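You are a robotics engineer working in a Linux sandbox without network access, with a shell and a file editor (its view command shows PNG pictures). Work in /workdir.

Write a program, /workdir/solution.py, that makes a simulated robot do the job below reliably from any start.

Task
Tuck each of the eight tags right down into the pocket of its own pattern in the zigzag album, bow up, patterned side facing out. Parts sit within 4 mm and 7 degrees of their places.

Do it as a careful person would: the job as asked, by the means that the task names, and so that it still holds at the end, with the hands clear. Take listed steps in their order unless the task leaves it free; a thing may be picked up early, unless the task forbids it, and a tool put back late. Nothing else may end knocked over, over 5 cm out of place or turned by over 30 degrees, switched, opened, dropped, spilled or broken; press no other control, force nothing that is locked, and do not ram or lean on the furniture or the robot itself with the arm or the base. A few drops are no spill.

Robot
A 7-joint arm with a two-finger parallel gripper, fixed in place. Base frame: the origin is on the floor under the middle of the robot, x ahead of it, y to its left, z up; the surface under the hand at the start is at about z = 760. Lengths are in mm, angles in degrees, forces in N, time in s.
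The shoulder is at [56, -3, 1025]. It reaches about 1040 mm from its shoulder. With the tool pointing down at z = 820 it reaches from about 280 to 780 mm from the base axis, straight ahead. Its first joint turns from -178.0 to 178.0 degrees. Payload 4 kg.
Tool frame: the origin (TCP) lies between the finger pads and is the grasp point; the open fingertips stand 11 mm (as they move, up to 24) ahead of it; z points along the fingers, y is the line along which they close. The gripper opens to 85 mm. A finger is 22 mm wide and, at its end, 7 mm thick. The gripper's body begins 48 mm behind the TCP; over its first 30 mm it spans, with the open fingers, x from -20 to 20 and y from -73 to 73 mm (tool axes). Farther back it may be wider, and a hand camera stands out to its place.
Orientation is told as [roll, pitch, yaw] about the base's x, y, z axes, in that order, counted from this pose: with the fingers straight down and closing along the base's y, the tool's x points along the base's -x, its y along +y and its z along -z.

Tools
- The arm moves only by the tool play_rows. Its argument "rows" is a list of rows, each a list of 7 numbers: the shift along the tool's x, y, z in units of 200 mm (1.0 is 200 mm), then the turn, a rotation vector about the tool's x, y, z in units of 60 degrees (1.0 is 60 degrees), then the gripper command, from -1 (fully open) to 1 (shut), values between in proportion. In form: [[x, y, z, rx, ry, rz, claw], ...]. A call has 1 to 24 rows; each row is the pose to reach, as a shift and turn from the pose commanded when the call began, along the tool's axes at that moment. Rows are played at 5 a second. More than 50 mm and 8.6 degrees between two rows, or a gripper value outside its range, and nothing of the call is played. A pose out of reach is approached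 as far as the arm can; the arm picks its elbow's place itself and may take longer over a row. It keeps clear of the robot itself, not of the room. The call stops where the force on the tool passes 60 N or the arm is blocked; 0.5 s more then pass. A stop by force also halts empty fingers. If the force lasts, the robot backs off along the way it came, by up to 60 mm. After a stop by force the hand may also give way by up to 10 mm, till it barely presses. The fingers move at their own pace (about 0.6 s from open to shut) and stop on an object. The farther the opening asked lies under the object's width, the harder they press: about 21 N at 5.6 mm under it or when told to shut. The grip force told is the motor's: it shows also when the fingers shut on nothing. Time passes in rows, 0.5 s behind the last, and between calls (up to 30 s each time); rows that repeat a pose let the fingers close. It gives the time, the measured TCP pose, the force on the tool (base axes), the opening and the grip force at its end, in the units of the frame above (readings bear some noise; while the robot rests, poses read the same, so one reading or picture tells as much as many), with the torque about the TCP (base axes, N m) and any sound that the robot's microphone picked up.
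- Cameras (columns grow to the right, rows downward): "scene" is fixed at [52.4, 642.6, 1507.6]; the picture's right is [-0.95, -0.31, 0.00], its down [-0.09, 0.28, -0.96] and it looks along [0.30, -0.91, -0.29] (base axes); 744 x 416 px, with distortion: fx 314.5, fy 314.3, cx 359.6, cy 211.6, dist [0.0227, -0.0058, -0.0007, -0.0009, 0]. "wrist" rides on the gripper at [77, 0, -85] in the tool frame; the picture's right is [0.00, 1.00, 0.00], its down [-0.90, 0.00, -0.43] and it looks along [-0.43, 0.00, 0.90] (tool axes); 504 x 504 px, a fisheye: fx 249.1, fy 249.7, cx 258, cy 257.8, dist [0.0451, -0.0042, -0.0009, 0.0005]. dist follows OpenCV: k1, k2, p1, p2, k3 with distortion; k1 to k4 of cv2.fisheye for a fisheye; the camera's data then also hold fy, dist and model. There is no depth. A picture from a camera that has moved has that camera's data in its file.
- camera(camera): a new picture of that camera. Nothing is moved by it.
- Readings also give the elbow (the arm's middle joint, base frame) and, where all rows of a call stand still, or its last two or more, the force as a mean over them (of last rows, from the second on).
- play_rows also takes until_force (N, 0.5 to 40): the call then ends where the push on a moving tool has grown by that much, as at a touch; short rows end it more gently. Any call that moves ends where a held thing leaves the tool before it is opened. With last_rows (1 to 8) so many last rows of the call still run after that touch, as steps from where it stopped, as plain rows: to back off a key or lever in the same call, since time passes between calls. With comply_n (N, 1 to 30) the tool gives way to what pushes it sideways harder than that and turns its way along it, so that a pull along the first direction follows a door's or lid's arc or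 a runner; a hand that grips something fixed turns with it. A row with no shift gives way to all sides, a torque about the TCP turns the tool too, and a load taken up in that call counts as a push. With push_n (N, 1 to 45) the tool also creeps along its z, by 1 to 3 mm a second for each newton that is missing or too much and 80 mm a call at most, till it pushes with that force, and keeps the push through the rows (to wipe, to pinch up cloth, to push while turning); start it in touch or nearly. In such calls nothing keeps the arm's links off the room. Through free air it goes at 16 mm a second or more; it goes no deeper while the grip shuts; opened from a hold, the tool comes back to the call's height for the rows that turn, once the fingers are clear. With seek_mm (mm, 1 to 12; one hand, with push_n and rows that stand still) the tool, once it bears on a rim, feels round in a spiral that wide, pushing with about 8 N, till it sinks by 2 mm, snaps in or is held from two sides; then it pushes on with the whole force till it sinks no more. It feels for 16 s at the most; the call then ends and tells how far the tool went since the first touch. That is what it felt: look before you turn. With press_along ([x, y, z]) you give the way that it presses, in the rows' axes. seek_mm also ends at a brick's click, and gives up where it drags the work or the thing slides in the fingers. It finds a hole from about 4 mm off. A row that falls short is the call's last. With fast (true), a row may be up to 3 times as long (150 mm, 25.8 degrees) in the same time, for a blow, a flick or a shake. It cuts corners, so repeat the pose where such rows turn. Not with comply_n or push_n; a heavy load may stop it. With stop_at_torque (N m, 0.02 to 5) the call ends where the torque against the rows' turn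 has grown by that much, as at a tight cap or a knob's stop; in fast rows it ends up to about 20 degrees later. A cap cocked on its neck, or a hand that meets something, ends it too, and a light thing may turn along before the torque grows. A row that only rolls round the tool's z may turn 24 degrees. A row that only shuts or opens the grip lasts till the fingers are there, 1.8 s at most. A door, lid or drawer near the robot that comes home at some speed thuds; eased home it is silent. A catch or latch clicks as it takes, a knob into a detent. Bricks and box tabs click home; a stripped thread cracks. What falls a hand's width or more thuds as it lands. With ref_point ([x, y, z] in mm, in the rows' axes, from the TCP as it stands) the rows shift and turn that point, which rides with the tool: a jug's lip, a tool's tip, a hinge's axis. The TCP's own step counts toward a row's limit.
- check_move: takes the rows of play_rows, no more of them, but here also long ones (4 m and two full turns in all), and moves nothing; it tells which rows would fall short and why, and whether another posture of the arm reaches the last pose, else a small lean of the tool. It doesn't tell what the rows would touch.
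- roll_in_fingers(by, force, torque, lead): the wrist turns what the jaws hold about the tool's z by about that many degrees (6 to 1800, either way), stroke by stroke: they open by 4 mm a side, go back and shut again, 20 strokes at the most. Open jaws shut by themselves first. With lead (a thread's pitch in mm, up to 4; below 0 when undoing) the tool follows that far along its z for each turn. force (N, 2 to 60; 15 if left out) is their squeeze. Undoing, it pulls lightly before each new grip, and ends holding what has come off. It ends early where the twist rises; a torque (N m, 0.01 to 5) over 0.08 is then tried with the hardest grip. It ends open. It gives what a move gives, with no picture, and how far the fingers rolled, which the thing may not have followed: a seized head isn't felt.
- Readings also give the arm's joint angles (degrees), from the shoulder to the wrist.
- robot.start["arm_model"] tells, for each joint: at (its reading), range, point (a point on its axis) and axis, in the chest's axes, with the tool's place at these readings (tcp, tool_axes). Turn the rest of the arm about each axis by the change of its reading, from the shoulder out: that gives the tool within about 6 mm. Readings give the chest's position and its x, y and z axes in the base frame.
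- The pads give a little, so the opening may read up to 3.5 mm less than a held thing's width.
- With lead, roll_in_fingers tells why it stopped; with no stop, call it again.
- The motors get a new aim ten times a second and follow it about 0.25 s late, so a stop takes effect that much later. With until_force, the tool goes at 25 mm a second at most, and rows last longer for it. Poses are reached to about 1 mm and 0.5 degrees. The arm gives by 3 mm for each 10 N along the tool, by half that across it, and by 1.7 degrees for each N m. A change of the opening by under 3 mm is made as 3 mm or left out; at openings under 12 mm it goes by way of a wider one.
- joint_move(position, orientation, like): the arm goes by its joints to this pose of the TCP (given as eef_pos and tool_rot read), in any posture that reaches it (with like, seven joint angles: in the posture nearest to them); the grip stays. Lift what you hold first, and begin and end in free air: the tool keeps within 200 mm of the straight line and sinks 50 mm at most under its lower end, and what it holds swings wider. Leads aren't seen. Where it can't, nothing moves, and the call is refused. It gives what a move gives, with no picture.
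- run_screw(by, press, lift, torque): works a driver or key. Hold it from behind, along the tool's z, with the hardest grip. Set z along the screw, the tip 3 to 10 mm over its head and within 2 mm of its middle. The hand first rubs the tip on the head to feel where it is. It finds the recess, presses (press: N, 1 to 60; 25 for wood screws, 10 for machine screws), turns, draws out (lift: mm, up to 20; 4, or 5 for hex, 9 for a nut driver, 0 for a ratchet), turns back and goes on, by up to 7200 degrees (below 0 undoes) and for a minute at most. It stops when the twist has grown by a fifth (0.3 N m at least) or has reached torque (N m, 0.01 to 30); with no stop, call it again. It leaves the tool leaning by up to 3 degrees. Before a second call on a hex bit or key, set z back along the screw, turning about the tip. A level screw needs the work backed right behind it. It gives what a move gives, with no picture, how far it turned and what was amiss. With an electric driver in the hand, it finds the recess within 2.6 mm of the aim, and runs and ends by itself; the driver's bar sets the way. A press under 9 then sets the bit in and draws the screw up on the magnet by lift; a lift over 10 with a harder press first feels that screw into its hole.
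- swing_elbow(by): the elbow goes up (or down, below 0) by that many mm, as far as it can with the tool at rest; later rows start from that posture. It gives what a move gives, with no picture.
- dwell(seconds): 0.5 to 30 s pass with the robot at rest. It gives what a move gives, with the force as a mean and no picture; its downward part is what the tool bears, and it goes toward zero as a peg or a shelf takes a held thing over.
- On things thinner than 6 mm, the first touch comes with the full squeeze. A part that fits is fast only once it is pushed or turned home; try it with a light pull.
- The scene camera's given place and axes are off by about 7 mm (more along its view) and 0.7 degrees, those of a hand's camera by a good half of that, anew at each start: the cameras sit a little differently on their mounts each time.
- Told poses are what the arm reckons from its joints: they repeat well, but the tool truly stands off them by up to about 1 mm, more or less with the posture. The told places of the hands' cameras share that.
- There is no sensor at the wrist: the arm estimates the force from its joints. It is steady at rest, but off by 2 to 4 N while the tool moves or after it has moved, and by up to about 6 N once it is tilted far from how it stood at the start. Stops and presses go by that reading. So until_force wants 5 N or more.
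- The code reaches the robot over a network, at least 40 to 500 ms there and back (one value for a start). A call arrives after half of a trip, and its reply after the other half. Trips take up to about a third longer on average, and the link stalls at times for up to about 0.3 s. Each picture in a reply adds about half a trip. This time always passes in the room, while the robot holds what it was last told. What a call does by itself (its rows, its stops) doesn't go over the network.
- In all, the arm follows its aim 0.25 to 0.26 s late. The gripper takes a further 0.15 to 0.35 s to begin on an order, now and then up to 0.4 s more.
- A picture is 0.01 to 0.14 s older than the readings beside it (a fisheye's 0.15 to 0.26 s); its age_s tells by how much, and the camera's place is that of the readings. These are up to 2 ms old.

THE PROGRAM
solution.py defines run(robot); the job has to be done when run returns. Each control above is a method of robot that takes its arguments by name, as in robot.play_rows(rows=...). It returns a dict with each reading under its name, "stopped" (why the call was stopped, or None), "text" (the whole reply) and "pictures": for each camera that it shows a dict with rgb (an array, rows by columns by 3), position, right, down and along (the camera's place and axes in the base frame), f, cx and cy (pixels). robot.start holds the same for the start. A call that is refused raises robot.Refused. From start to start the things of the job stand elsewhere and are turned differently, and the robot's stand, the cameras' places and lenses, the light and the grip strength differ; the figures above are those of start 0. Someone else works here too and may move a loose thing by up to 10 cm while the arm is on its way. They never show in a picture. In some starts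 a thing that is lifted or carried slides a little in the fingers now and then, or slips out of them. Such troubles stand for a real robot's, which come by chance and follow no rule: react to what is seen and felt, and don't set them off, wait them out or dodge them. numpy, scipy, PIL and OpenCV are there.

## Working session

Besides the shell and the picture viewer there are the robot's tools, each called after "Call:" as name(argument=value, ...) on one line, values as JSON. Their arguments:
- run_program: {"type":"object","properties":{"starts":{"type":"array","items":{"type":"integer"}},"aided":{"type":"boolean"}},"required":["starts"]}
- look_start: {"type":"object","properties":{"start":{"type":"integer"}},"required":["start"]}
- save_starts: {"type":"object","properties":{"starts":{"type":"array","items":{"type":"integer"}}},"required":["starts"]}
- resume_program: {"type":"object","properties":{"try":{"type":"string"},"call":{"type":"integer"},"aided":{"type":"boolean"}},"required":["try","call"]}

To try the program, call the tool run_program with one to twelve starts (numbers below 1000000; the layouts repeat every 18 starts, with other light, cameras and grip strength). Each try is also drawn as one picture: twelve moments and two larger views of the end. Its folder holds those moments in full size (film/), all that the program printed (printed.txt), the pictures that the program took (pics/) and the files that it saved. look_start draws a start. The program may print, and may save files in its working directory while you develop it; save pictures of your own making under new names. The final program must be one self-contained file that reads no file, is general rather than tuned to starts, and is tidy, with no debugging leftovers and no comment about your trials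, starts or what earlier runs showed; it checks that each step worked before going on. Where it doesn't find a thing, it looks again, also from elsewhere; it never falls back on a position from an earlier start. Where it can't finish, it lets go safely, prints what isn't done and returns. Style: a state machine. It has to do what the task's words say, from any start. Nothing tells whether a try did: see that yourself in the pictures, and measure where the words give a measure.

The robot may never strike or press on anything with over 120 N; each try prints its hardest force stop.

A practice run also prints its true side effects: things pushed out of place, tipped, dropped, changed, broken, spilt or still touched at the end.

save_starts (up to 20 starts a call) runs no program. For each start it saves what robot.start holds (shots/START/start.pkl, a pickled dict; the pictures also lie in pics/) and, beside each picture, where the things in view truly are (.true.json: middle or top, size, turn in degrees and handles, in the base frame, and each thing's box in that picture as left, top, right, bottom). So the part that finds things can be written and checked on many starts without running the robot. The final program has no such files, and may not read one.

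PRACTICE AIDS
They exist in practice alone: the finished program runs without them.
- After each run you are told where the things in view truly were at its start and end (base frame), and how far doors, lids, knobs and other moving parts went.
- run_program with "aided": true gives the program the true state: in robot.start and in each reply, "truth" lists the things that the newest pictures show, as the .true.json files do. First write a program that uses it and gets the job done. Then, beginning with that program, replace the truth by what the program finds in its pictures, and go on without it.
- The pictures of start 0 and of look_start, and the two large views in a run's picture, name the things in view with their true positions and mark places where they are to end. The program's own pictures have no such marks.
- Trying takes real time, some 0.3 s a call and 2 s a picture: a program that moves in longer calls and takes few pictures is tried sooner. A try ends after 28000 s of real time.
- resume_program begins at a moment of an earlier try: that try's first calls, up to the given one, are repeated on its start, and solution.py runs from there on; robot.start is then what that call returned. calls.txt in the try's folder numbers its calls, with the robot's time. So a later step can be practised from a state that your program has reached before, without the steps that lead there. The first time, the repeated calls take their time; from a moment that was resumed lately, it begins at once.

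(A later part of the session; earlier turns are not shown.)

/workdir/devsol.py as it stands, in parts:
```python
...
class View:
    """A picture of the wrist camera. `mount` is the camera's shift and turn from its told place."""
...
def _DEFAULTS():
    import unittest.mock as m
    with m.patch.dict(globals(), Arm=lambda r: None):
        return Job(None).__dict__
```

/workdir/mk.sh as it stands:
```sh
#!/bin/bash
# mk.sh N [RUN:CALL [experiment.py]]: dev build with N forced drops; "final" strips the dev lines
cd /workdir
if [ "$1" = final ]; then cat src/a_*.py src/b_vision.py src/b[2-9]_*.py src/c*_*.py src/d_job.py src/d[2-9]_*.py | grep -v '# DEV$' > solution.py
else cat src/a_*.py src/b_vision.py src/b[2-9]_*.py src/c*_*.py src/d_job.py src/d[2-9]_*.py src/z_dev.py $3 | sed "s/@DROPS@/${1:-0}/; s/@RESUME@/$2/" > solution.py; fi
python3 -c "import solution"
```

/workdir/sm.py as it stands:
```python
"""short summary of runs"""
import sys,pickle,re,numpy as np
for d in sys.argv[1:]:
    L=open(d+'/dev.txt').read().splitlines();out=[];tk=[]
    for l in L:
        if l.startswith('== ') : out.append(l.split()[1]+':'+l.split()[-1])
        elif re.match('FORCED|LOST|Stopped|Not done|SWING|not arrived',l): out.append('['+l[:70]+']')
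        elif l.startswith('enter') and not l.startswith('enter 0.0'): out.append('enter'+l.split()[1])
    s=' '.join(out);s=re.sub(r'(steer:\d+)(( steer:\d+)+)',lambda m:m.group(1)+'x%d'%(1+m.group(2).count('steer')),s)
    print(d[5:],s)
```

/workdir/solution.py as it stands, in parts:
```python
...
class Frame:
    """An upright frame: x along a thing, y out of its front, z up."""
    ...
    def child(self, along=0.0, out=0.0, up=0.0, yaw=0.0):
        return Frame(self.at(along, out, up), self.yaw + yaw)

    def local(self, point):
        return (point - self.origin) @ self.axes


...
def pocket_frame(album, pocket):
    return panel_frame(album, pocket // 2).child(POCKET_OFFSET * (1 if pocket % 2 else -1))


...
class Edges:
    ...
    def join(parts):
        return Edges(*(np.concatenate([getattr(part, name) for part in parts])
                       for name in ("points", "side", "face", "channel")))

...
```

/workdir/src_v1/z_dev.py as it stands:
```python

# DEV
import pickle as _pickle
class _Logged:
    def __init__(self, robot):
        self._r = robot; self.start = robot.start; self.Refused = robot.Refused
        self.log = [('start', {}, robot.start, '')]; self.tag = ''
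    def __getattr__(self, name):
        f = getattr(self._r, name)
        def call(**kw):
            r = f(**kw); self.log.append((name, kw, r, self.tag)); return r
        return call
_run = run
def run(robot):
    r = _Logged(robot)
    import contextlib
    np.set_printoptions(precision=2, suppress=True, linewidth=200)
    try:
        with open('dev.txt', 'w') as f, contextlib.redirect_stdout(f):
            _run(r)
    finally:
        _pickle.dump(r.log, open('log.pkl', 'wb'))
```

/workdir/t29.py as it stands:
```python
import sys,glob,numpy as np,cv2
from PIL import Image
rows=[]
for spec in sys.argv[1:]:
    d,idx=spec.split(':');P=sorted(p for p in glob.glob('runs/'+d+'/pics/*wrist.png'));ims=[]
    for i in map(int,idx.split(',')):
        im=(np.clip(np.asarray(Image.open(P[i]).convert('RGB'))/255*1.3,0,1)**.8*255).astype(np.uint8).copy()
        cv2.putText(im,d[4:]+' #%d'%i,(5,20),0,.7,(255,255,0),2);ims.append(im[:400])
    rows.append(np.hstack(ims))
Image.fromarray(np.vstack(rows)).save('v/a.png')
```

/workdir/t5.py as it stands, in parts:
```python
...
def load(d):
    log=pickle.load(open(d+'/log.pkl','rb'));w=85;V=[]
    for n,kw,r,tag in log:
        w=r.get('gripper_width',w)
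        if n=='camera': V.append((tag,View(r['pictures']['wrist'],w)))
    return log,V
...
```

Call:
run_program(starts=[302,303,304,305,306,307,1238,2457,3676,4895,5114,6333])

```text
start 302: the program ran to its end; ended at 279 s after 191 calls; force stops 0; side effects: none; picture: runs/029_start302/film.png
truly, at the start (base frame, mm): teal pocket tag middle [535.0, 67.0, 822.0], turned -132.0 degrees; pink pocket tag middle [462.0, -8.0, 822.0], turned -132.0 degrees; yellow pocket tag middle [600.0, 148.0, 822.0], turned -132.0 degrees; black pocket tag middle [393.0, -86.0, 822.0], turned 48.0 degrees; purple pocket tag middle [569.0, 106.0, 822.0], turned -132.0 degrees; green pocket tag middle [359.0, -124.0, 822.0], turned -132.0 degrees; red pocket tag middle [431.0, -50.0, 822.0], turned -132.0 degrees; blue pocket tag middle [500.0, 28.0, 822.0], turned 48.0 degrees
truly, at the end (base frame, mm): teal pocket tag middle [740.0, 18.0, 844.0], turned -153.0 degrees; pink pocket tag middle [692.0, -6.0, 844.0], turned -153.0 degrees; yellow pocket tag middle [651.0, -44.0, 844.0], turned -117.0 degrees; black pocket tag middle [626.0, -93.0, 844.0], turned -117.0 degrees; purple pocket tag middle [588.0, -131.0, 844.0], turned -153.0 degrees; green pocket tag middle [541.0, -154.0, 844.0], turned -153.0 degrees; red pocket tag middle [500.0, -194.0, 844.0], turned -117.0 degrees; blue pocket tag middle [474.0, -243.0, 844.0], turned -118.0 degrees; pocket album middle [600.0, -105.0, 812.0], turned -135.0 degrees; slotted batten middle [482.0, 9.0, 773.0], turned -132.0 degrees; metal table lamp cord middle [914.0, -3.0, 769.0]; metal table lamp middle [696.0, -364.0, 1081.0], turned -135.0 degrees
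truly, parts that move: lamp shade turns from 0 (shut) to 360 (open) degrees: 0 at the start, 0 to 0 on the way, 0 at the end; lamp button slides from 0 (shut) to 4 (open) mm: -0 at the start, -0 to -0 on the way, -0 at the end; album cover turns from 0 (shut) to 194 (open) degrees: 139.3 at the start, 139.3 to 139.3 on the way, 139.3 at the end; pink page turns from 0 (shut) to 186 (open) degrees: 10.6 at the start, 10.6 to 10.6 on the way, 10.6 at the end; teal page turns from 0 (shut) to 182 (open) degrees: 6.8 at the start, 6.8 to 6.8 on the way, 6.8 at the end

start 303: the program ran to its end; ended at 940 s after 528 calls; force stops 0; side effects: none; picture: runs/029_start303/film.png
truly, at the start (base frame, mm): teal pocket tag middle [620.0, -93.0, 822.0], turned -129.0 degrees; pink pocket tag middle [551.0, -171.0, 822.0], turned -129.0 degrees; yellow pocket tag middle [681.0, -8.0, 822.0], turned -129.0 degrees; black pocket tag middle [486.0, -252.0, 822.0], turned 51.0 degrees; purple pocket tag middle [653.0, -52.0, 822.0], turned -129.0 degrees; green pocket tag middle [453.0, -292.0, 822.0], turned -129.0 degrees; red pocket tag middle [522.0, -214.0, 822.0], turned -129.0 degrees; blue pocket tag middle [588.0, -133.0, 822.0], turned 51.0 degrees
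truly, at the end (base frame, mm): teal pocket tag middle [808.0, -122.0, 844.0], turned -153.0 degrees; pink pocket tag middle [760.0, -147.0, 844.0], turned -153.0 degrees; yellow pocket tag middle [721.0, -187.0, 844.0], turned -117.0 degrees; black pocket tag middle [696.0, -235.0, 844.0], turned -117.0 degrees; purple pocket tag middle [659.0, -272.0, 844.0], turned -153.0 degrees; green pocket tag middle [610.0, -297.0, 844.0], turned -153.0 degrees; red pocket tag middle [570.0, -337.0, 844.0], turned -117.0 degrees; blue pocket tag middle [545.0, -384.0, 844.0], turned -117.0 degrees; slotted batten middle [568.0, -152.0, 773.0], turned -129.0 degrees; pocket album middle [670.0, -246.0, 812.0], turned -135.0 degrees; metal table lamp middle [767.0, -506.0, 1081.0], turned -135.0 degrees; album cover middle [531.0, -604.0, 822.0], turned to 139.3 degrees (shut 0.0, open 194.0); lamp button middle [721.0, -518.0, 789.0], slid to -0.0 (shut 0.0, open 4.0); lamp shade middle [767.0, -506.0, 1289.0], turned to 0.0 degrees (shut 0.0, open 360.0)
truly, parts that move: lamp shade turns from 0 (shut) to 360 (open) degrees: 0 at the start, 0 to 0 on the way, 0 at the end; album cover turns from 0 (shut) to 194 (open) degrees: 139.3 at the start, 139.3 to 139.3 on the way, 139.3 at the end; lamp button slides from 0 (shut) to 4 (open) mm: -0 at the start, -0 to -0 on the way, -0 at the end; pink page turns from 0 (shut) to 186 (open) degrees: 10.6 at the start, 10.6 to 10.6 on the way, 10.6 at the end

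start 304: the program ran to its end; ended at 324 s after 192 calls; force stops 0; side effects: none; picture: runs/029_start304/film.png
truly, at the start (base frame, mm): teal pocket tag middle [525.0, -33.0, 822.0], turned -139.0 degrees; pink pocket tag middle [444.0, -98.0, 822.0], turned -139.0 degrees; yellow pocket tag middle [600.0, 39.0, 822.0], turned -139.0 degrees; black pocket tag middle [366.0, -167.0, 822.0], turned 41.0 degrees; purple pocket tag middle [565.0, 1.0, 822.0], turned -139.0 degrees; green pocket tag middle [327.0, -201.0, 822.0], turned -139.0 degrees; red pocket tag middle [408.0, -136.0, 822.0], turned -139.0 degrees; blue pocket tag middle [486.0, -68.0, 822.0], turned 41.0 degrees; slotted batten middle [465.0, -83.0, 773.0], turned -139.0 degrees
truly, at the end (base frame, mm): teal pocket tag middle [737.0, -52.0, 844.0], turned -153.0 degrees; pink pocket tag middle [690.0, -76.0, 844.0], turned -153.0 degrees; yellow pocket tag middle [650.0, -116.0, 844.0], turned -117.0 degrees; black pocket tag middle [626.0, -162.0, 844.0], turned -117.0 degrees; purple pocket tag middle [588.0, -201.0, 844.0], turned -153.0 degrees; green pocket tag middle [540.0, -225.0, 844.0], turned -153.0 degrees; red pocket tag middle [500.0, -266.0, 844.0], turned -117.0 degrees; blue pocket tag middle [475.0, -313.0, 844.0], turned -117.0 degrees; pocket album middle [599.0, -175.0, 812.0], turned -135.0 degrees; slotted batten middle [465.0, -83.0, 773.0], turned -139.0 degrees; metal table lamp cord middle [914.0, -73.0, 769.0]; metal table lamp middle [696.0, -435.0, 1081.0], turned -135.0 degrees
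truly, parts that move: lamp shade turns from 0 (shut) to 360 (open) degrees: 0 at the start, 0 to 0 on the way, 0 at the end; lamp button slides from 0 (shut) to 4 (open) mm: -0 at the start, -0 to -0 on the way, -0 at the end; album cover turns from 0 (shut) to 194 (open) degrees: 139.3 at the start, 139.3 to 139.3 on the way, 139.3 at the end; pink page turns from 0 (shut) to 186 (open) degrees: 10.6 at the start, 10.6 to 10.6 on the way, 10.6 at the end; teal page turns from 0 (shut) to 182 (open) degrees: 6.8 at the start, 6.8 to 6.8 on the way, 6.8 at the end

start 305: the program ran to its end; ended at 303 s after 191 calls; force stops 0; side effects: none; picture: runs/029_start305/film.png
truly, at the start (base frame, mm): teal pocket tag middle [611.0, -52.0, 822.0], turned -133.0 degrees; pink pocket tag middle [536.0, -124.0, 822.0], turned -133.0 degrees; yellow pocket tag middle [679.0, 27.0, 822.0], turned -133.0 degrees; black pocket tag middle [464.0, -200.0, 822.0], turned 47.0 degrees; purple pocket tag middle [647.0, -14.0, 822.0], turned -133.0 degrees; green pocket tag middle [429.0, -237.0, 822.0], turned -133.0 degrees; red pocket tag middle [504.0, -165.0, 822.0], turned -133.0 degrees; blue pocket tag middle [575.0, -90.0, 822.0], turned 47.0 degrees
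truly, at the end (base frame, mm): teal pocket tag middle [808.0, -52.0, 844.0], turned -153.0 degrees; pink pocket tag middle [761.0, -77.0, 844.0], turned -153.0 degrees; yellow pocket tag middle [722.0, -116.0, 844.0], turned -117.0 degrees; black pocket tag middle [696.0, -164.0, 844.0], turned -117.0 degrees; purple pocket tag middle [660.0, -203.0, 844.0], turned -153.0 degrees; green pocket tag middle [612.0, -226.0, 844.0], turned -153.0 degrees; red pocket tag middle [571.0, -265.0, 844.0], turned -117.0 degrees; blue pocket tag middle [547.0, -315.0, 844.0], turned -117.0 degrees; pocket album middle [671.0, -176.0, 812.0], turned -135.0 degrees; slotted batten middle [556.0, -107.0, 773.0], turned -134.0 degrees; metal table lamp cord middle [985.0, -73.0, 769.0]; metal table lamp middle [767.0, -435.0, 1081.0], turned -135.0 degrees
truly, parts that move: lamp shade turns from 0 (shut) to 360 (open) degrees: 0 at the start, 0 to 0 on the way, 0 at the end; lamp button slides from 0 (shut) to 4 (open) mm: -0 at the start, -0 to -0 on the way, -0 at the end; album cover turns from 0 (shut) to 194 (open) degrees: 139.3 at the start, 139.3 to 139.3 on the way, 139.3 at the end; pink page turns from 0 (shut) to 186 (open) degrees: 10.6 at the start, 10.6 to 10.6 on the way, 10.6 at the end; teal page turns from 0 (shut) to 182 (open) degrees: 6.8 at the start, 6.8 to 6.8 on the way, 6.8 at the end

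start 306: the program ran to its end; ended at 334 s after 212 calls; force stops 0; side effects: none; picture: runs/029_start306/film.png
truly, at the start (base frame, mm): teal pocket tag middle [514.0, -34.0, 822.0], turned -133.0 degrees; pink pocket tag middle [439.0, -106.0, 822.0], turned -133.0 degrees; yellow pocket tag middle [582.0, 45.0, 822.0], turned -133.0 degrees; black pocket tag middle [368.0, -182.0, 822.0], turned 47.0 degrees; purple pocket tag middle [550.0, 4.0, 822.0], turned -133.0 degrees; green pocket tag middle [332.0, -220.0, 822.0], turned -133.0 degrees; red pocket tag middle [407.0, -148.0, 822.0], turned -133.0 degrees; blue pocket tag middle [479.0, -72.0, 822.0], turned 47.0 degrees
truly, at the end (base frame, mm): teal pocket tag middle [739.0, -121.0, 844.0], turned -153.0 degrees; pink pocket tag middle [691.0, -146.0, 844.0], turned -153.0 degrees; yellow pocket tag middle [651.0, -185.0, 844.0], turned -117.0 degrees; black pocket tag middle [628.0, -235.0, 844.0], turned -117.0 degrees; purple pocket tag middle [590.0, -273.0, 844.0], turned -153.0 degrees; green pocket tag middle [543.0, -297.0, 844.0], turned -153.0 degrees; red pocket tag middle [501.0, -337.0, 844.0], turned -117.0 degrees; blue pocket tag middle [478.0, -385.0, 844.0], turned -117.0 degrees; pocket album middle [601.0, -247.0, 812.0], turned -135.0 degrees; slotted batten middle [459.0, -89.0, 773.0], turned -133.0 degrees; metal table lamp cord middle [914.0, -144.0, 769.0]; metal table lamp middle [696.0, -506.0, 1081.0], turned -135.0 degrees
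truly, parts that move: lamp shade turns from 0 (shut) to 360 (open) degrees: 0 at the start, 0 to 0 on the way, 0 at the end; lamp button slides from 0 (shut) to 4 (open) mm: -0 at the start, -0 to -0 on the way, -0 at the end; album cover turns from 0 (shut) to 194 (open) degrees: 139.3 at the start, 139.3 to 139.3 on the way, 139.3 at the end; pink page turns from 0 (shut) to 186 (open) degrees: 10.6 at the start, 10.6 to 10.6 on the way, 10.6 at the end

start 307: the program ran to its end; ended at 880 s after 517 calls; force stops 0; side effects: none; picture: runs/029_start307/film.png
truly, at the start (base frame, mm): teal pocket tag middle [606.0, 14.0, 822.0], turned -131.0 degrees; pink pocket tag middle [534.0, -61.0, 822.0], turned -131.0 degrees; yellow pocket tag middle [671.0, 96.0, 822.0], turned -131.0 degrees; black pocket tag middle [465.0, -139.0, 822.0], turned 49.0 degrees; purple pocket tag middle [641.0, 53.0, 822.0], turned -131.0 degrees; green pocket tag middle [431.0, -178.0, 822.0], turned -131.0 degrees; red pocket tag middle [503.0, -103.0, 822.0], turned -131.0 degrees; blue pocket tag middle [572.0, -25.0, 822.0], turned 49.0 degrees; slotted batten middle [553.0, -43.0, 773.0], turned -131.0 degrees; pocket album middle [633.0, -138.0, 812.0], turned -135.0 degrees
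truly, at the end (base frame, mm): teal pocket tag middle [775.0, -16.0, 844.0], turned -153.0 degrees; pink pocket tag middle [727.0, -41.0, 844.0], turned -153.0 degrees; yellow pocket tag middle [686.0, -80.0, 844.0], turned -117.0 degrees; black pocket tag middle [663.0, -129.0, 844.0], turned -117.0 degrees; purple pocket tag middle [626.0, -166.0, 844.0], turned -153.0 degrees; green pocket tag middle [577.0, -192.0, 844.0], turned -153.0 degrees; red pocket tag middle [537.0, -229.0, 844.0], turned -117.0 degrees; blue pocket tag middle [512.0, -279.0, 844.0], turned -117.0 degrees; slotted batten middle [552.0, -42.0, 773.0], turned -131.0 degrees; pocket album middle [636.0, -141.0, 812.0], turned -135.0 degrees; metal table lamp middle [732.0, -400.0, 1081.0], turned -135.0 degrees; lamp button middle [686.0, -412.0, 789.0], slid to -0.0 (shut 0.0, open 4.0); album cover middle [496.0, -497.0, 822.0], turned to 139.3 degrees (shut 0.0, open 194.0); lamp shade middle [732.0, -400.0, 1289.0], turned to 0.0 degrees (shut 0.0, open 360.0)
truly, parts that move: lamp shade turns from 0 (shut) to 360 (open) degrees: 0 at the start, 0 to 0 on the way, 0 at the end; lamp button slides from 0 (shut) to 4 (open) mm: -0 at the start, -0 to -0 on the way, -0 at the end; album cover turns from 0 (shut) to 194 (open) degrees: 139.3 at the start, 139.3 to 139.3 on the way, 139.3 at the end; pink page turns from 0 (shut) to 186 (open) degrees: 10.6 at the start, 10.6 to 10.6 on the way, 10.6 at the end; teal page turns from 0 (shut) to 182 (open) degrees: 6.8 at the start, 6.8 to 6.8 on the way, 6.8 at the end

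start 1238: the program ran to its end; ended at 280 s after 191 calls; force stops 0; side effects: none; picture: runs/029_start1238/film.png
truly, at the start (base frame, mm): teal pocket tag middle [535.0, 67.0, 822.0], turned -132.0 degrees; pink pocket tag middle [462.0, -8.0, 822.0], turned -132.0 degrees; yellow pocket tag middle [600.0, 148.0, 822.0], turned -132.0 degrees; black pocket tag middle [393.0, -86.0, 822.0], turned 48.0 degrees; purple pocket tag middle [569.0, 106.0, 822.0], turned -132.0 degrees; green pocket tag middle [359.0, -124.0, 822.0], turned -132.0 degrees; red pocket tag middle [431.0, -50.0, 822.0], turned -132.0 degrees; blue pocket tag middle [500.0, 28.0, 822.0], turned 48.0 degrees; slotted batten middle [481.0, 10.0, 773.0], turned -132.0 degrees; pocket album middle [598.0, -102.0, 812.0], turned -135.0 degrees
truly, at the end (base frame, mm): teal pocket tag middle [738.0, 21.0, 844.0], turned -153.0 degrees; pink pocket tag middle [689.0, -4.0, 844.0], turned -153.0 degrees; yellow pocket tag middle [650.0, -43.0, 844.0], turned -117.0 degrees; black pocket tag middle [624.0, -91.0, 844.0], turned -117.0 degrees; purple pocket tag middle [588.0, -129.0, 844.0], turned -153.0 degrees; green pocket tag middle [539.0, -154.0, 844.0], turned -153.0 degrees; red pocket tag middle [500.0, -193.0, 844.0], turned -117.0 degrees; blue pocket tag middle [473.0, -242.0, 844.0], turned -118.0 degrees; pocket album middle [599.0, -103.0, 812.0], turned -135.0 degrees; slotted batten middle [481.0, 10.0, 773.0], turned -132.0 degrees; metal table lamp cord middle [914.0, -3.0, 769.0]; metal table lamp middle [696.0, -364.0, 1081.0], turned -135.0 degrees
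truly, parts that move: lamp shade turns from 0 (shut) to 360 (open) degrees: 0 at the start, 0 to 0 on the way, 0 at the end; lamp button slides from 0 (shut) to 4 (open) mm: -0 at the start, -0 to -0 on the way, -0 at the end; album cover turns from 0 (shut) to 194 (open) degrees: 139.3 at the start, 139.3 to 139.3 on the way, 139.3 at the end; pink page turns from 0 (shut) to 186 (open) degrees: 10.6 at the start, 10.6 to 10.6 on the way, 10.6 at the end

start 2457: the program ran to its end; ended at 356 s after 192 calls; force stops 0; side effects: none; picture: runs/029_start2457/film.png
truly, at the start (base frame, mm): teal pocket tag middle [508.0, 6.0, 822.0], turned -128.0 degrees; pink pocket tag middle [440.0, -73.0, 822.0], turned -128.0 degrees; yellow pocket tag middle [568.0, 92.0, 822.0], turned -128.0 degrees; black pocket tag middle [376.0, -155.0, 822.0], turned 52.0 degrees; purple pocket tag middle [540.0, 47.0, 822.0], turned -128.0 degrees; green pocket tag middle [345.0, -196.0, 822.0], turned -128.0 degrees; red pocket tag middle [412.0, -117.0, 822.0], turned -128.0 degrees; blue pocket tag middle [476.0, -35.0, 822.0], turned 52.0 degrees; slotted batten middle [458.0, -54.0, 773.0], turned -128.0 degrees; pocket album middle [562.0, -138.0, 812.0], turned -135.0 degrees; metal table lamp middle [661.0, -400.0, 1081.0], turned -135.0 degrees; metal table lamp cord middle [879.0, -38.0, 769.0]
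truly, at the end (base frame, mm): teal pocket tag middle [705.0, -16.0, 844.0], turned -153.0 degrees; pink pocket tag middle [655.0, -41.0, 844.0], turned -153.0 degrees; yellow pocket tag middle [616.0, -81.0, 844.0], turned -117.0 degrees; black pocket tag middle [591.0, -129.0, 844.0], turned -117.0 degrees; purple pocket tag middle [554.0, -166.0, 844.0], turned -153.0 degrees; green pocket tag middle [506.0, -190.0, 844.0], turned -154.0 degrees; red pocket tag middle [466.0, -230.0, 844.0], turned -117.0 degrees; blue pocket tag middle [440.0, -278.0, 844.0], turned -117.0 degrees; pocket album middle [566.0, -141.0, 812.0], turned -135.0 degrees; slotted batten middle [458.0, -54.0, 773.0], turned -128.0 degrees; metal table lamp cord middle [879.0, -38.0, 769.0]; metal table lamp middle [661.0, -400.0, 1081.0], turned -135.0 degrees
truly, parts that move: lamp shade turns from 0 (shut) to 360 (open) degrees: 0 at the start, 0 to 0 on the way, 0 at the end; lamp button slides from 0 (shut) to 4 (open) mm: -0 at the start, -0 to -0 on the way, -0 at the end; album cover turns from 0 (shut) to 194 (open) degrees: 139.3 at the start, 139.3 to 139.3 on the way, 139.3 at the end; pink page turns from 0 (shut) to 186 (open) degrees: 10.6 at the start, 10.6 to 10.6 on the way, 10.6 at the end

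start 3676: the program ran to its end; ended at 323 s after 211 calls; force stops 0; side effects: none; picture: runs/029_start3676/film.png
truly, at the start (base frame, mm): teal pocket tag middle [661.0, -75.0, 822.0], turned -137.0 degrees; pink pocket tag middle [582.0, -142.0, 822.0], turned -137.0 degrees; yellow pocket tag middle [734.0, 0.0, 822.0], turned -137.0 degrees; black pocket tag middle [506.0, -213.0, 822.0], turned 43.0 degrees; purple pocket tag middle [699.0, -39.0, 822.0], turned -137.0 degrees; green pocket tag middle [468.0, -249.0, 822.0], turned -137.0 degrees; red pocket tag middle [548.0, -181.0, 822.0], turned -137.0 degrees; blue pocket tag middle [624.0, -110.0, 822.0], turned 43.0 degrees; album cover middle [566.0, -568.0, 822.0], turned to 139.3 degrees (shut 0.0, open 194.0); dotted tag middle [525.0, -712.0, 840.0], turned -135.0 degrees
truly, at the end (base frame, mm): teal pocket tag middle [845.0, -88.0, 844.0], turned -153.0 degrees; pink pocket tag middle [798.0, -112.0, 844.0], turned -153.0 degrees; yellow pocket tag middle [758.0, -150.0, 844.0], turned -117.0 degrees; black pocket tag middle [732.0, -200.0, 844.0], turned -117.0 degrees; purple pocket tag middle [694.0, -238.0, 844.0], turned -153.0 degrees; green pocket tag middle [646.0, -262.0, 844.0], turned -153.0 degrees; red pocket tag middle [606.0, -301.0, 844.0], turned -117.0 degrees; blue pocket tag middle [581.0, -350.0, 844.0], turned -117.0 degrees; pocket album middle [706.0, -211.0, 812.0], turned -135.0 degrees; slotted batten middle [603.0, -126.0, 773.0], turned -137.0 degrees; metal table lamp cord middle [1020.0, -109.0, 769.0]; metal table lamp middle [802.0, -470.0, 1081.0], turned -135.0 degrees
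truly, parts that move: album cover turns from 0 (shut) to 194 (open) degrees: 139.3 at the start, 139.3 to 139.3 on the way, 139.3 at the end; lamp shade turns from 0 (shut) to 360 (open) degrees: 0 at the start, 0 to 0 on the way, 0 at the end; lamp button slides from 0 (shut) to 4 (open) mm: -0 at the start, -0 to -0 on the way, -0 at the end; pink page turns from 0 (shut) to 186 (open) degrees: 10.6 at the start, 10.6 to 10.6 on the way, 10.6 at the end

start 4895: the program ran to its end; ended at 295 s after 191 calls; force stops 0; side effects: none; picture: runs/029_start4895/film.png
truly, at the start (base frame, mm): teal pocket tag middle [611.0, -52.0, 822.0], turned -133.0 degrees; pink pocket tag middle [536.0, -124.0, 822.0], turned -133.0 degrees; yellow pocket tag middle [679.0, 27.0, 822.0], turned -133.0 degrees; black pocket tag middle [464.0, -200.0, 822.0], turned 47.0 degrees; purple pocket tag middle [647.0, -14.0, 822.0], turned -133.0 degrees; green pocket tag middle [429.0, -237.0, 822.0], turned -133.0 degrees; red pocket tag middle [504.0, -165.0, 822.0], turned -133.0 degrees; blue pocket tag middle [575.0, -90.0, 822.0], turned 47.0 degrees; slotted batten middle [556.0, -107.0, 773.0], turned -133.0 degrees
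truly, at the end (base frame, mm): teal pocket tag middle [809.0, -51.0, 844.0], turned -153.0 degrees; pink pocket tag middle [762.0, -76.0, 844.0], turned -153.0 degrees; yellow pocket tag middle [721.0, -116.0, 844.0], turned -117.0 degrees; black pocket tag middle [697.0, -164.0, 844.0], turned -117.0 degrees; purple pocket tag middle [660.0, -201.0, 844.0], turned -153.0 degrees; green pocket tag middle [612.0, -225.0, 844.0], turned -153.0 degrees; red pocket tag middle [570.0, -266.0, 844.0], turned -117.0 degrees; blue pocket tag middle [546.0, -314.0, 844.0], turned -118.0 degrees; pocket album middle [671.0, -175.0, 812.0], turned -135.0 degrees; slotted batten middle [556.0, -107.0, 773.0], turned -133.0 degrees; metal table lamp cord middle [985.0, -73.0, 769.0]; metal table lamp middle [767.0, -435.0, 1081.0], turned -135.0 degrees
truly, parts that move: lamp shade turns from 0 (shut) to 360 (open) degrees: 0 at the start, 0 to 0 on the way, 0 at the end; lamp button slides from 0 (shut) to 4 (open) mm: -0 at the start, -0 to -0 on the way, -0 at the end; album cover turns from 0 (shut) to 194 (open) degrees: 139.3 at the start, 139.3 to 139.3 on the way, 139.3 at the end; pink page turns from 0 (shut) to 186 (open) degrees: 10.6 at the start, 10.6 to 10.6 on the way, 10.6 at the end

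start 5114: the program ran to its end; ended at 306 s after 191 calls; force stops 0; side effects: none; picture: runs/029_start5114/film.png
truly, at the start (base frame, mm): teal pocket tag middle [692.0, 0.0, 822.0], turned -137.0 degrees; pink pocket tag middle [613.0, -67.0, 822.0], turned -137.0 degrees; yellow pocket tag middle [764.0, 75.0, 822.0], turned -137.0 degrees; black pocket tag middle [537.0, -138.0, 822.0], turned 43.0 degrees; purple pocket tag middle [730.0, 35.0, 822.0], turned -137.0 degrees; green pocket tag middle [499.0, -174.0, 822.0], turned -137.0 degrees; red pocket tag middle [578.0, -107.0, 822.0], turned -137.0 degrees; blue pocket tag middle [654.0, -36.0, 822.0], turned 43.0 degrees; album cover middle [566.0, -497.0, 822.0], turned to 139.3 degrees (shut 0.0, open 194.0)
truly, at the end (base frame, mm): teal pocket tag middle [844.0, -14.0, 844.0], turned -153.0 degrees; pink pocket tag middle [796.0, -38.0, 844.0], turned -153.0 degrees; yellow pocket tag middle [756.0, -78.0, 844.0], turned -117.0 degrees; black pocket tag middle [731.0, -127.0, 844.0], turned -117.0 degrees; purple pocket tag middle [694.0, -165.0, 844.0], turned -153.0 degrees; green pocket tag middle [645.0, -188.0, 844.0], turned -153.0 degrees; red pocket tag middle [606.0, -228.0, 844.0], turned -117.0 degrees; blue pocket tag middle [580.0, -276.0, 844.0], turned -117.0 degrees; slotted batten middle [633.0, -51.0, 773.0], turned -137.0 degrees; pocket album middle [705.0, -139.0, 812.0], turned -135.0 degrees; metal table lamp cord middle [1020.0, -38.0, 769.0]; metal table lamp middle [802.0, -400.0, 1081.0], turned -135.0 degrees
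truly, parts that move: album cover turns from 0 (shut) to 194 (open) degrees: 139.3 at the start, 139.3 to 139.3 on the way, 139.3 at the end; lamp shade turns from 0 (shut) to 360 (open) degrees: 0 at the start, 0 to 0 on the way, 0 at the end; lamp button slides from 0 (shut) to 4 (open) mm: -0 at the start, -0 to -0 on the way, -0 at the end; pink page turns from 0 (shut) to 186 (open) degrees: 10.6 at the start, 10.6 to 10.6 on the way, 10.6 at the end

start 6333: the program ran to its end; ended at 356 s after 192 calls; force stops 0; side effects: none; picture: runs/029_start6333/film.png
truly, at the start (base frame, mm): teal pocket tag middle [620.0, -93.0, 822.0], turned -129.0 degrees; pink pocket tag middle [551.0, -171.0, 822.0], turned -129.0 degrees; yellow pocket tag middle [681.0, -8.0, 822.0], turned -129.0 degrees; black pocket tag middle [486.0, -252.0, 822.0], turned 51.0 degrees; purple pocket tag middle [653.0, -52.0, 822.0], turned -129.0 degrees; green pocket tag middle [453.0, -292.0, 822.0], turned -129.0 degrees; red pocket tag middle [522.0, -214.0, 822.0], turned -129.0 degrees; blue pocket tag middle [588.0, -133.0, 822.0], turned 51.0 degrees; album cover middle [531.0, -604.0, 822.0], turned to 139.3 degrees (shut 0.0, open 194.0); slotted batten middle [569.0, -152.0, 773.0], turned -129.0 degrees
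truly, at the end (base frame, mm): teal pocket tag middle [808.0, -122.0, 844.0], turned -153.0 degrees; pink pocket tag middle [761.0, -145.0, 844.0], turned -153.0 degrees; yellow pocket tag middle [720.0, -186.0, 844.0], turned -117.0 degrees; black pocket tag middle [697.0, -233.0, 844.0], turned -117.0 degrees; purple pocket tag middle [658.0, -273.0, 844.0], turned -153.0 degrees; green pocket tag middle [611.0, -296.0, 844.0], turned -153.0 degrees; red pocket tag middle [570.0, -337.0, 844.0], turned -117.0 degrees; blue pocket tag middle [547.0, -384.0, 844.0], turned -117.0 degrees; pocket album middle [670.0, -246.0, 812.0], turned -135.0 degrees; slotted batten middle [568.0, -151.0, 773.0], turned -129.0 degrees; metal table lamp cord middle [985.0, -144.0, 769.0]; metal table lamp middle [767.0, -506.0, 1081.0], turned -135.0 degrees
truly, parts that move: album cover turns from 0 (shut) to 194 (open) degrees: 139.3 at the start, 139.3 to 139.3 on the way, 139.3 at the end; lamp shade turns from 0 (shut) to 360 (open) degrees: 0 at the start, 0 to 0 on the way, 0 at the end; lamp button slides from 0 (shut) to 4 (open) mm: -0 at the start, -0 to -0 on the way, -0 at the end; pink page turns from 0 (shut) to 186 (open) degrees: 10.6 at the start, 10.6 to 10.6 on the way, 10.6 at the end
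```

```bash
cd /workdir && python3 - <<'E'
import numpy as np, final_v2 as S, glob
D={302:"740 18 692 -6 651 -44 626 -93 588 -131 541 -154 500 -194 474 -243 600 -105",
303:"808 -122 760 -147 721 -187 696 -235 659 -272 610 -297 570 -337 545 -384 670 -246",
304:"737 -52 690 -76 650 -116 626 -162 588 -201 540 -225 500 -266 475 -313 599 -175",
305:"808 -52 761 -77 722 -116 696 -164 660 -203 612 -226 571 -265 547 -315 671 -176",
306:"739 -121 691 -146 651 -185 628 -235 590 -273 543 -297 501 -337 478 -385 601 -247",
307:"775 -16 727 -41 686 -80 663 -129 626 -166 577 -192 537 -229 512 -279 636 -141",
1238:"738 21 689 -4 650 -43 624 -91 588 -129 539 -154 500 -193 473 -242 599 -103",
2457:"705 -16 655 -41 616 -81 591 -129 554 -166 506 -190 466 -230 440 -278 566 -141",
3676:"845 -88 798 -112 758 -150 732 -200 694 -238 646 -262 606 -301 581 -350 706 -211",
4895:"809 -51 762 -76 721 -116 697 -164 660 -201 612 -225 570 -266 546 -314 671 -175",
5114:"844 -14 796 -38 756 -78 731 -127 694 -165 645 -188 606 -228 580 -276 705 -139",
6333:"808 -122 761 -145 720 -186 697 -233 658 -273 611 -296 570 -337 547 -384 670 -246"}
for k,v in D.items():
    P=np.array(v.split(),float).reshape(-1,2);alb=S.Frame(np.array([*P[8],760.]),45.).child(out=-3.5)
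    L=np.array([S.pocket_frame(alb,7-i).local(np.array([*P[i],844.]))[:2]-(0,2.5) for i in range(8)])
    s=''.join(l.split()[3][0] for l in open('runs/029_start%d/calls.txt'%k))
    print(k,'worst mm %.1f'%np.linalg.norm(L,axis=1).max(),'printed:',repr(open('runs/029_start%d/printed.txt'%k).read()), s.count('c'),'pics', s[29:150] if len(s)>200 else '')
E
cmp solution.py final_v2.py && echo same
```

```text
302 worst mm 2.6 printed: '' 57 pics 
303 worst mm 1.6 printed: '' 144 pics pcpcpcppcpcpppcpcpppppppcppcpcpppcpcpppppppcppcpcpppcpcpppppppcppcpcpppcppppcpcpcpcpcppcpcpcpcpcpcpcpcppppppcpcpppppppcpp
304 worst mm 2.0 printed: '' 57 pics 
305 worst mm 1.8 printed: '' 57 pics 
306 worst mm 2.4 printed: '' 64 pics ppcpcpppcpcpppppppcppcpcpppcpcpppppppcppcpcpppcpcpppppppcppcpcpppcpcpppppppcppcpcpppcpcpppppppcppcpcpppcpcpppppppcppcpcpp
307 worst mm 2.7 printed: '' 153 pics ppcpcpppcpcppcpppppcppcpcpppcpcpppppppcppcpcpppcppppcpcpcpcpcppcpcpcpcpcpcpcpcppcpcpppcpcpppppppcppcpcpppcpcpppppppcppcpc
1238 worst mm 1.5 printed: '' 57 pics 
2457 worst mm 1.7 printed: '' 57 pics 
3676 worst mm 2.3 printed: '' 66 pics pcpcpcpcpcppcpcpcpcppcpcpppcpcpppppppcppcpcpppcpcpppppppcppcpcpppcpcpppppppcppcpcpppcpcpppppppcppcpcpppcpcpppppppcppcpcpp
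4895 worst mm 1.6 printed: '' 57 pics 
5114 worst mm 1.9 printed: '' 57 pics 
6333 worst mm 2.0 printed: '' 57 pics 
same
```

```bash
cd /workdir && python3 - <<'E'
for k in (303,307,306,3676):
    s=''.join(l.split()[3][0] for l in open('runs/029_start%d/calls.txt'%k))
    print(k,s[:215] if k in (306,3676) else '')
    for pat in ('cppppcpcpcpcpc','cppppppcpcpcpcpc'):
        i=s.find(pat)
        if i>=0: print('  ',pat,i,'camera index',s[:i+1].count('c'))
E
python3 t29.py 029_start303:44,70,140 029_start307:38,72,149
```

```text
303 
   cppppcpcpcpcpc 100 camera index 34
   cppppppcpcpcpcpc 190 camera index 62
307 
   cppppcpcpcpcpc 76 camera index 27
306 pjpcpcpcpcpcpcpcpcpcppcpcpcpcppcpcpppcpcpppppppcppcpcpppcpcpppppppcppcpcpppcpcpppppppcppcpcpppcpcpppppppcppcpcpppcpcpppppppcppcpcpppcpcpppppppcppcpcppppppcpcpcpcpcppcpcpppcpcpppppppcppcpcpppcpcpppppppcppcppcpcpcp
   cppppppcpcpcpcpc 147 camera index 45
3676 pjpcpcpcpcpcpcpcpcpcppcpcpcpcpcpcpcpcpcppcpcpcpcppcpcpppcpcpppppppcppcpcpppcpcpppppppcppcpcpppcpcpppppppcppcpcpppcpcpppppppcppcpcpppcpcpppppppcppcpcpppcpcpppppppcppcpcpppcpcpppppppcppcpcpppcpcpppppppcppcppcpcpcp
```

View /workdir/v/a.png

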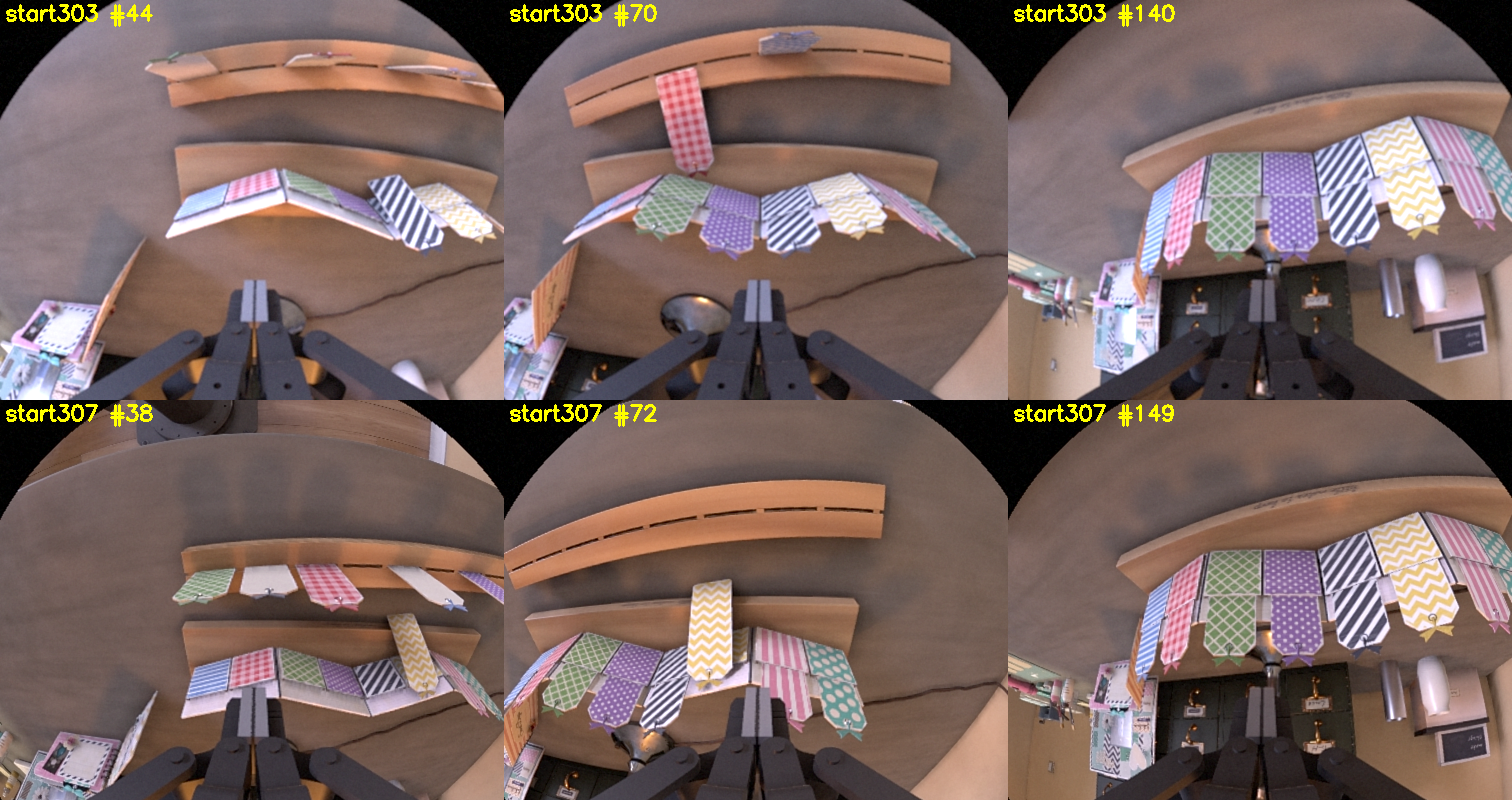

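```bash
cd /workdir && python3 t29.py 029_start306:45,46,49 029_start3676:1,3,8 && cat > t31.py <<'E'
import glob,json,numpy as np,sys
from PIL import Image
import devsol as S
np.set_printoptions(precision=2,suppress=True,linewidth=200)
P=sorted(glob.glob('runs/029_start3676/pics/*wrist.png'))[1:]
def view(p):
    j=json.load(open(p[:-3]+'json'));j['rgb']=np.asarray(Image.open(p).convert('RGB'));return S.View(j,85.)
it=iter(P)
job=object.__new__(S.Job);job.__dict__.update(S._DEFAULTS())
class A:
    shoulder=np.array([56.,0,1025]);holds_tag=False
    def look_from(self,*a): return view(next(it))
job.arm=A();job.rise=lambda *a:None
st=job.survey
while st.__name__ in('survey','calibrate'): st=st()
print(st.__name__)
E
python3 t31.py | cut -c1-220
```

```text
survey [0.  0.  0.  0.  0.  1.  0.5] Frame(origin=array([ 559.01, -364.62,  760.  ]), yaw=np.float64(406.0))
calibrate [1.   1.   1.   1.   1.   0.23] Frame(origin=array([ 706.44, -211.01,  760.05]), yaw=np.float64(404.8591704106007)) [-1.97 -1.4   4.79  0.07 -0.27  0.55]
survey [0.   0.   0.   1.   0.15 0.   0.  ] Frame(origin=array([ 702., -210.,  760.]), yaw=np.float64(46.0))
calibrate [1. 1. 1. 1. 1. 1.] Frame(origin=array([ 706.43, -211.33,  760.08]), yaw=np.float64(44.97739856539772)) [-2.08 -1.54  4.35 -0.06 -0.15  0.45]
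read_tags
```

View /workdir/v/a.png

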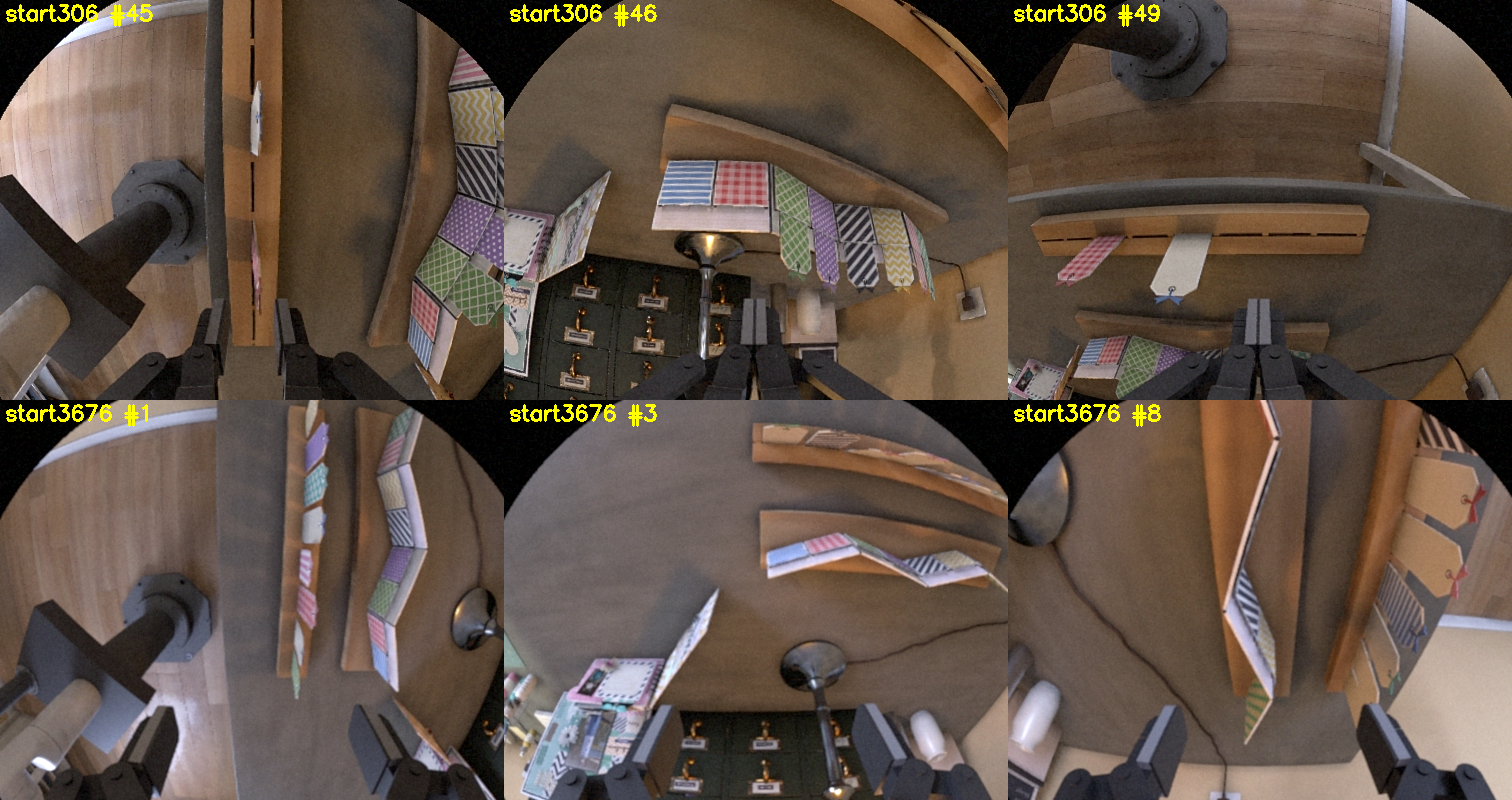

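```bash
cd /workdir && ./mk.sh 0 022_start4:272 && echo built
```

```text
built
```

Call:
resume_program(try="022_start4", call=272, aided=true)

```text
start 4: the program ran to its end; ended at 682 s after 126 calls; force stops 0; side effects: none; picture: runs/030_start4/film.png
truly, at the start (base frame, mm): teal pocket tag middle [661.0, -75.0, 822.0], turned -137.0 degrees; pink pocket tag middle [582.0, -142.0, 822.0], turned -137.0 degrees; yellow pocket tag middle [734.0, 0.0, 822.0], turned -137.0 degrees; black pocket tag middle [506.0, -213.0, 822.0], turned 43.0 degrees; purple pocket tag middle [699.0, -39.0, 822.0], turned -137.0 degrees; green pocket tag middle [468.0, -249.0, 822.0], turned -137.0 degrees; red pocket tag middle [548.0, -181.0, 822.0], turned -137.0 degrees; blue pocket tag middle [624.0, -110.0, 822.0], turned 43.0 degrees
truly, at the end (base frame, mm): teal pocket tag middle [845.0, -86.0, 844.0], turned -153.0 degrees; pink pocket tag middle [797.0, -112.0, 844.0], turned -153.0 degrees; yellow pocket tag middle [756.0, -151.0, 844.0], turned -117.0 degrees; black pocket tag middle [732.0, -198.0, 844.0], turned -117.0 degrees; purple pocket tag middle [695.0, -238.0, 844.0], turned -153.0 degrees; green pocket tag middle [648.0, -261.0, 844.0], turned -153.0 degrees; red pocket tag middle [606.0, -301.0, 844.0], turned -117.0 degrees; blue pocket tag middle [581.0, -350.0, 844.0], turned -117.0 degrees; slotted batten middle [601.0, -125.0, 773.0], turned -137.0 degrees; pocket album middle [706.0, -211.0, 812.0], turned -135.0 degrees; metal table lamp middle [802.0, -470.0, 1081.0], turned -135.0 degrees; album cover middle [566.0, -568.0, 822.0], turned to 139.3 degrees (shut 0.0, open 194.0)
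truly, parts that move: album cover turns from 0 (shut) to 194 (open) degrees: 139.3 at the start, 139.3 to 139.3 on the way, 139.3 at the end; lamp shade turns from 0 (shut) to 360 (open) degrees: 0 at the start, 0 to 0 on the way, 0 at the end; pink page turns from 0 (shut) to 186 (open) degrees: 10.6 at the start, 10.6 to 10.6 on the way, 10.6 at the end; teal page turns from 0 (shut) to 182 (open) degrees: 6.8 at the start, 6.8 to 6.8 on the way, 6.8 at the end; lamp button slides from 0 (shut) to 4 (open) mm: -0 at the start, -0 to -0 on the way, -0 at the end
```

```bash
cd /workdir && python3 sm.py runs/030_start4; cp final_v2.py solution.py && grep -n "#" solution.py | cut -c1-130
```

```text
030_start4 steer:272x8 pinch:354 inspect:374 finish:384
25:# The things. Heights count from the table top.
31:POCKET_MIDDLE = 2.5  # from the middle plane of the panel to that of the slit
37:# The hand, in the tool frame.
41:PAD_SHADE = 9.6  # how far from their middle the slit between the pads lies in shade
43:GRIP_DEPTH = 24.0  # how far the fingertips come down over the top of a tag
48:KRAFT = np.array([1.0, 0.88, 0.78])  # the colour of a tag's cut edge
51:# ---------------------------------------------------------------- geometry
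215:LOOSE_TAG_EDGES = tag_edges(0, PAPER).placed(-0.7 * UP, np.diag([1.025, 1.0, 1.025]))  # as blur widens it
218:# ---------------------------------------------------------------- seeing
303:    tried: np.ndarray  # per view and edge point: it should be seen
304:    met: np.ndarray    # per view and edge point: it is seen there
423:# ---------------------------------------------------------------- tags that have fallen
615:# ---------------------------------------------------------------- moving
764:# ---------------------------------------------------------------- the job
806:    SHORT_GRIP = 5.5  # how much less deep a fallen tag is gripped
808:    STEEP = 36.0  # a tag that leans more steeply may block a pocket
859:    # -- finding the album
885:        if max(weakest) < (0.33 if self.tucked else 0.6):  # tucked tags hide a part of the edges
920:    # -- finding the tags
971:                for k in (0, -1, 1, -2, 2)]  # the row of tags matches itself when shifted by slots
991:    # -- taking a tag
1086:    # -- tucking it in
1209:    # -- getting a fallen tag back
1467:    # -- ending
```

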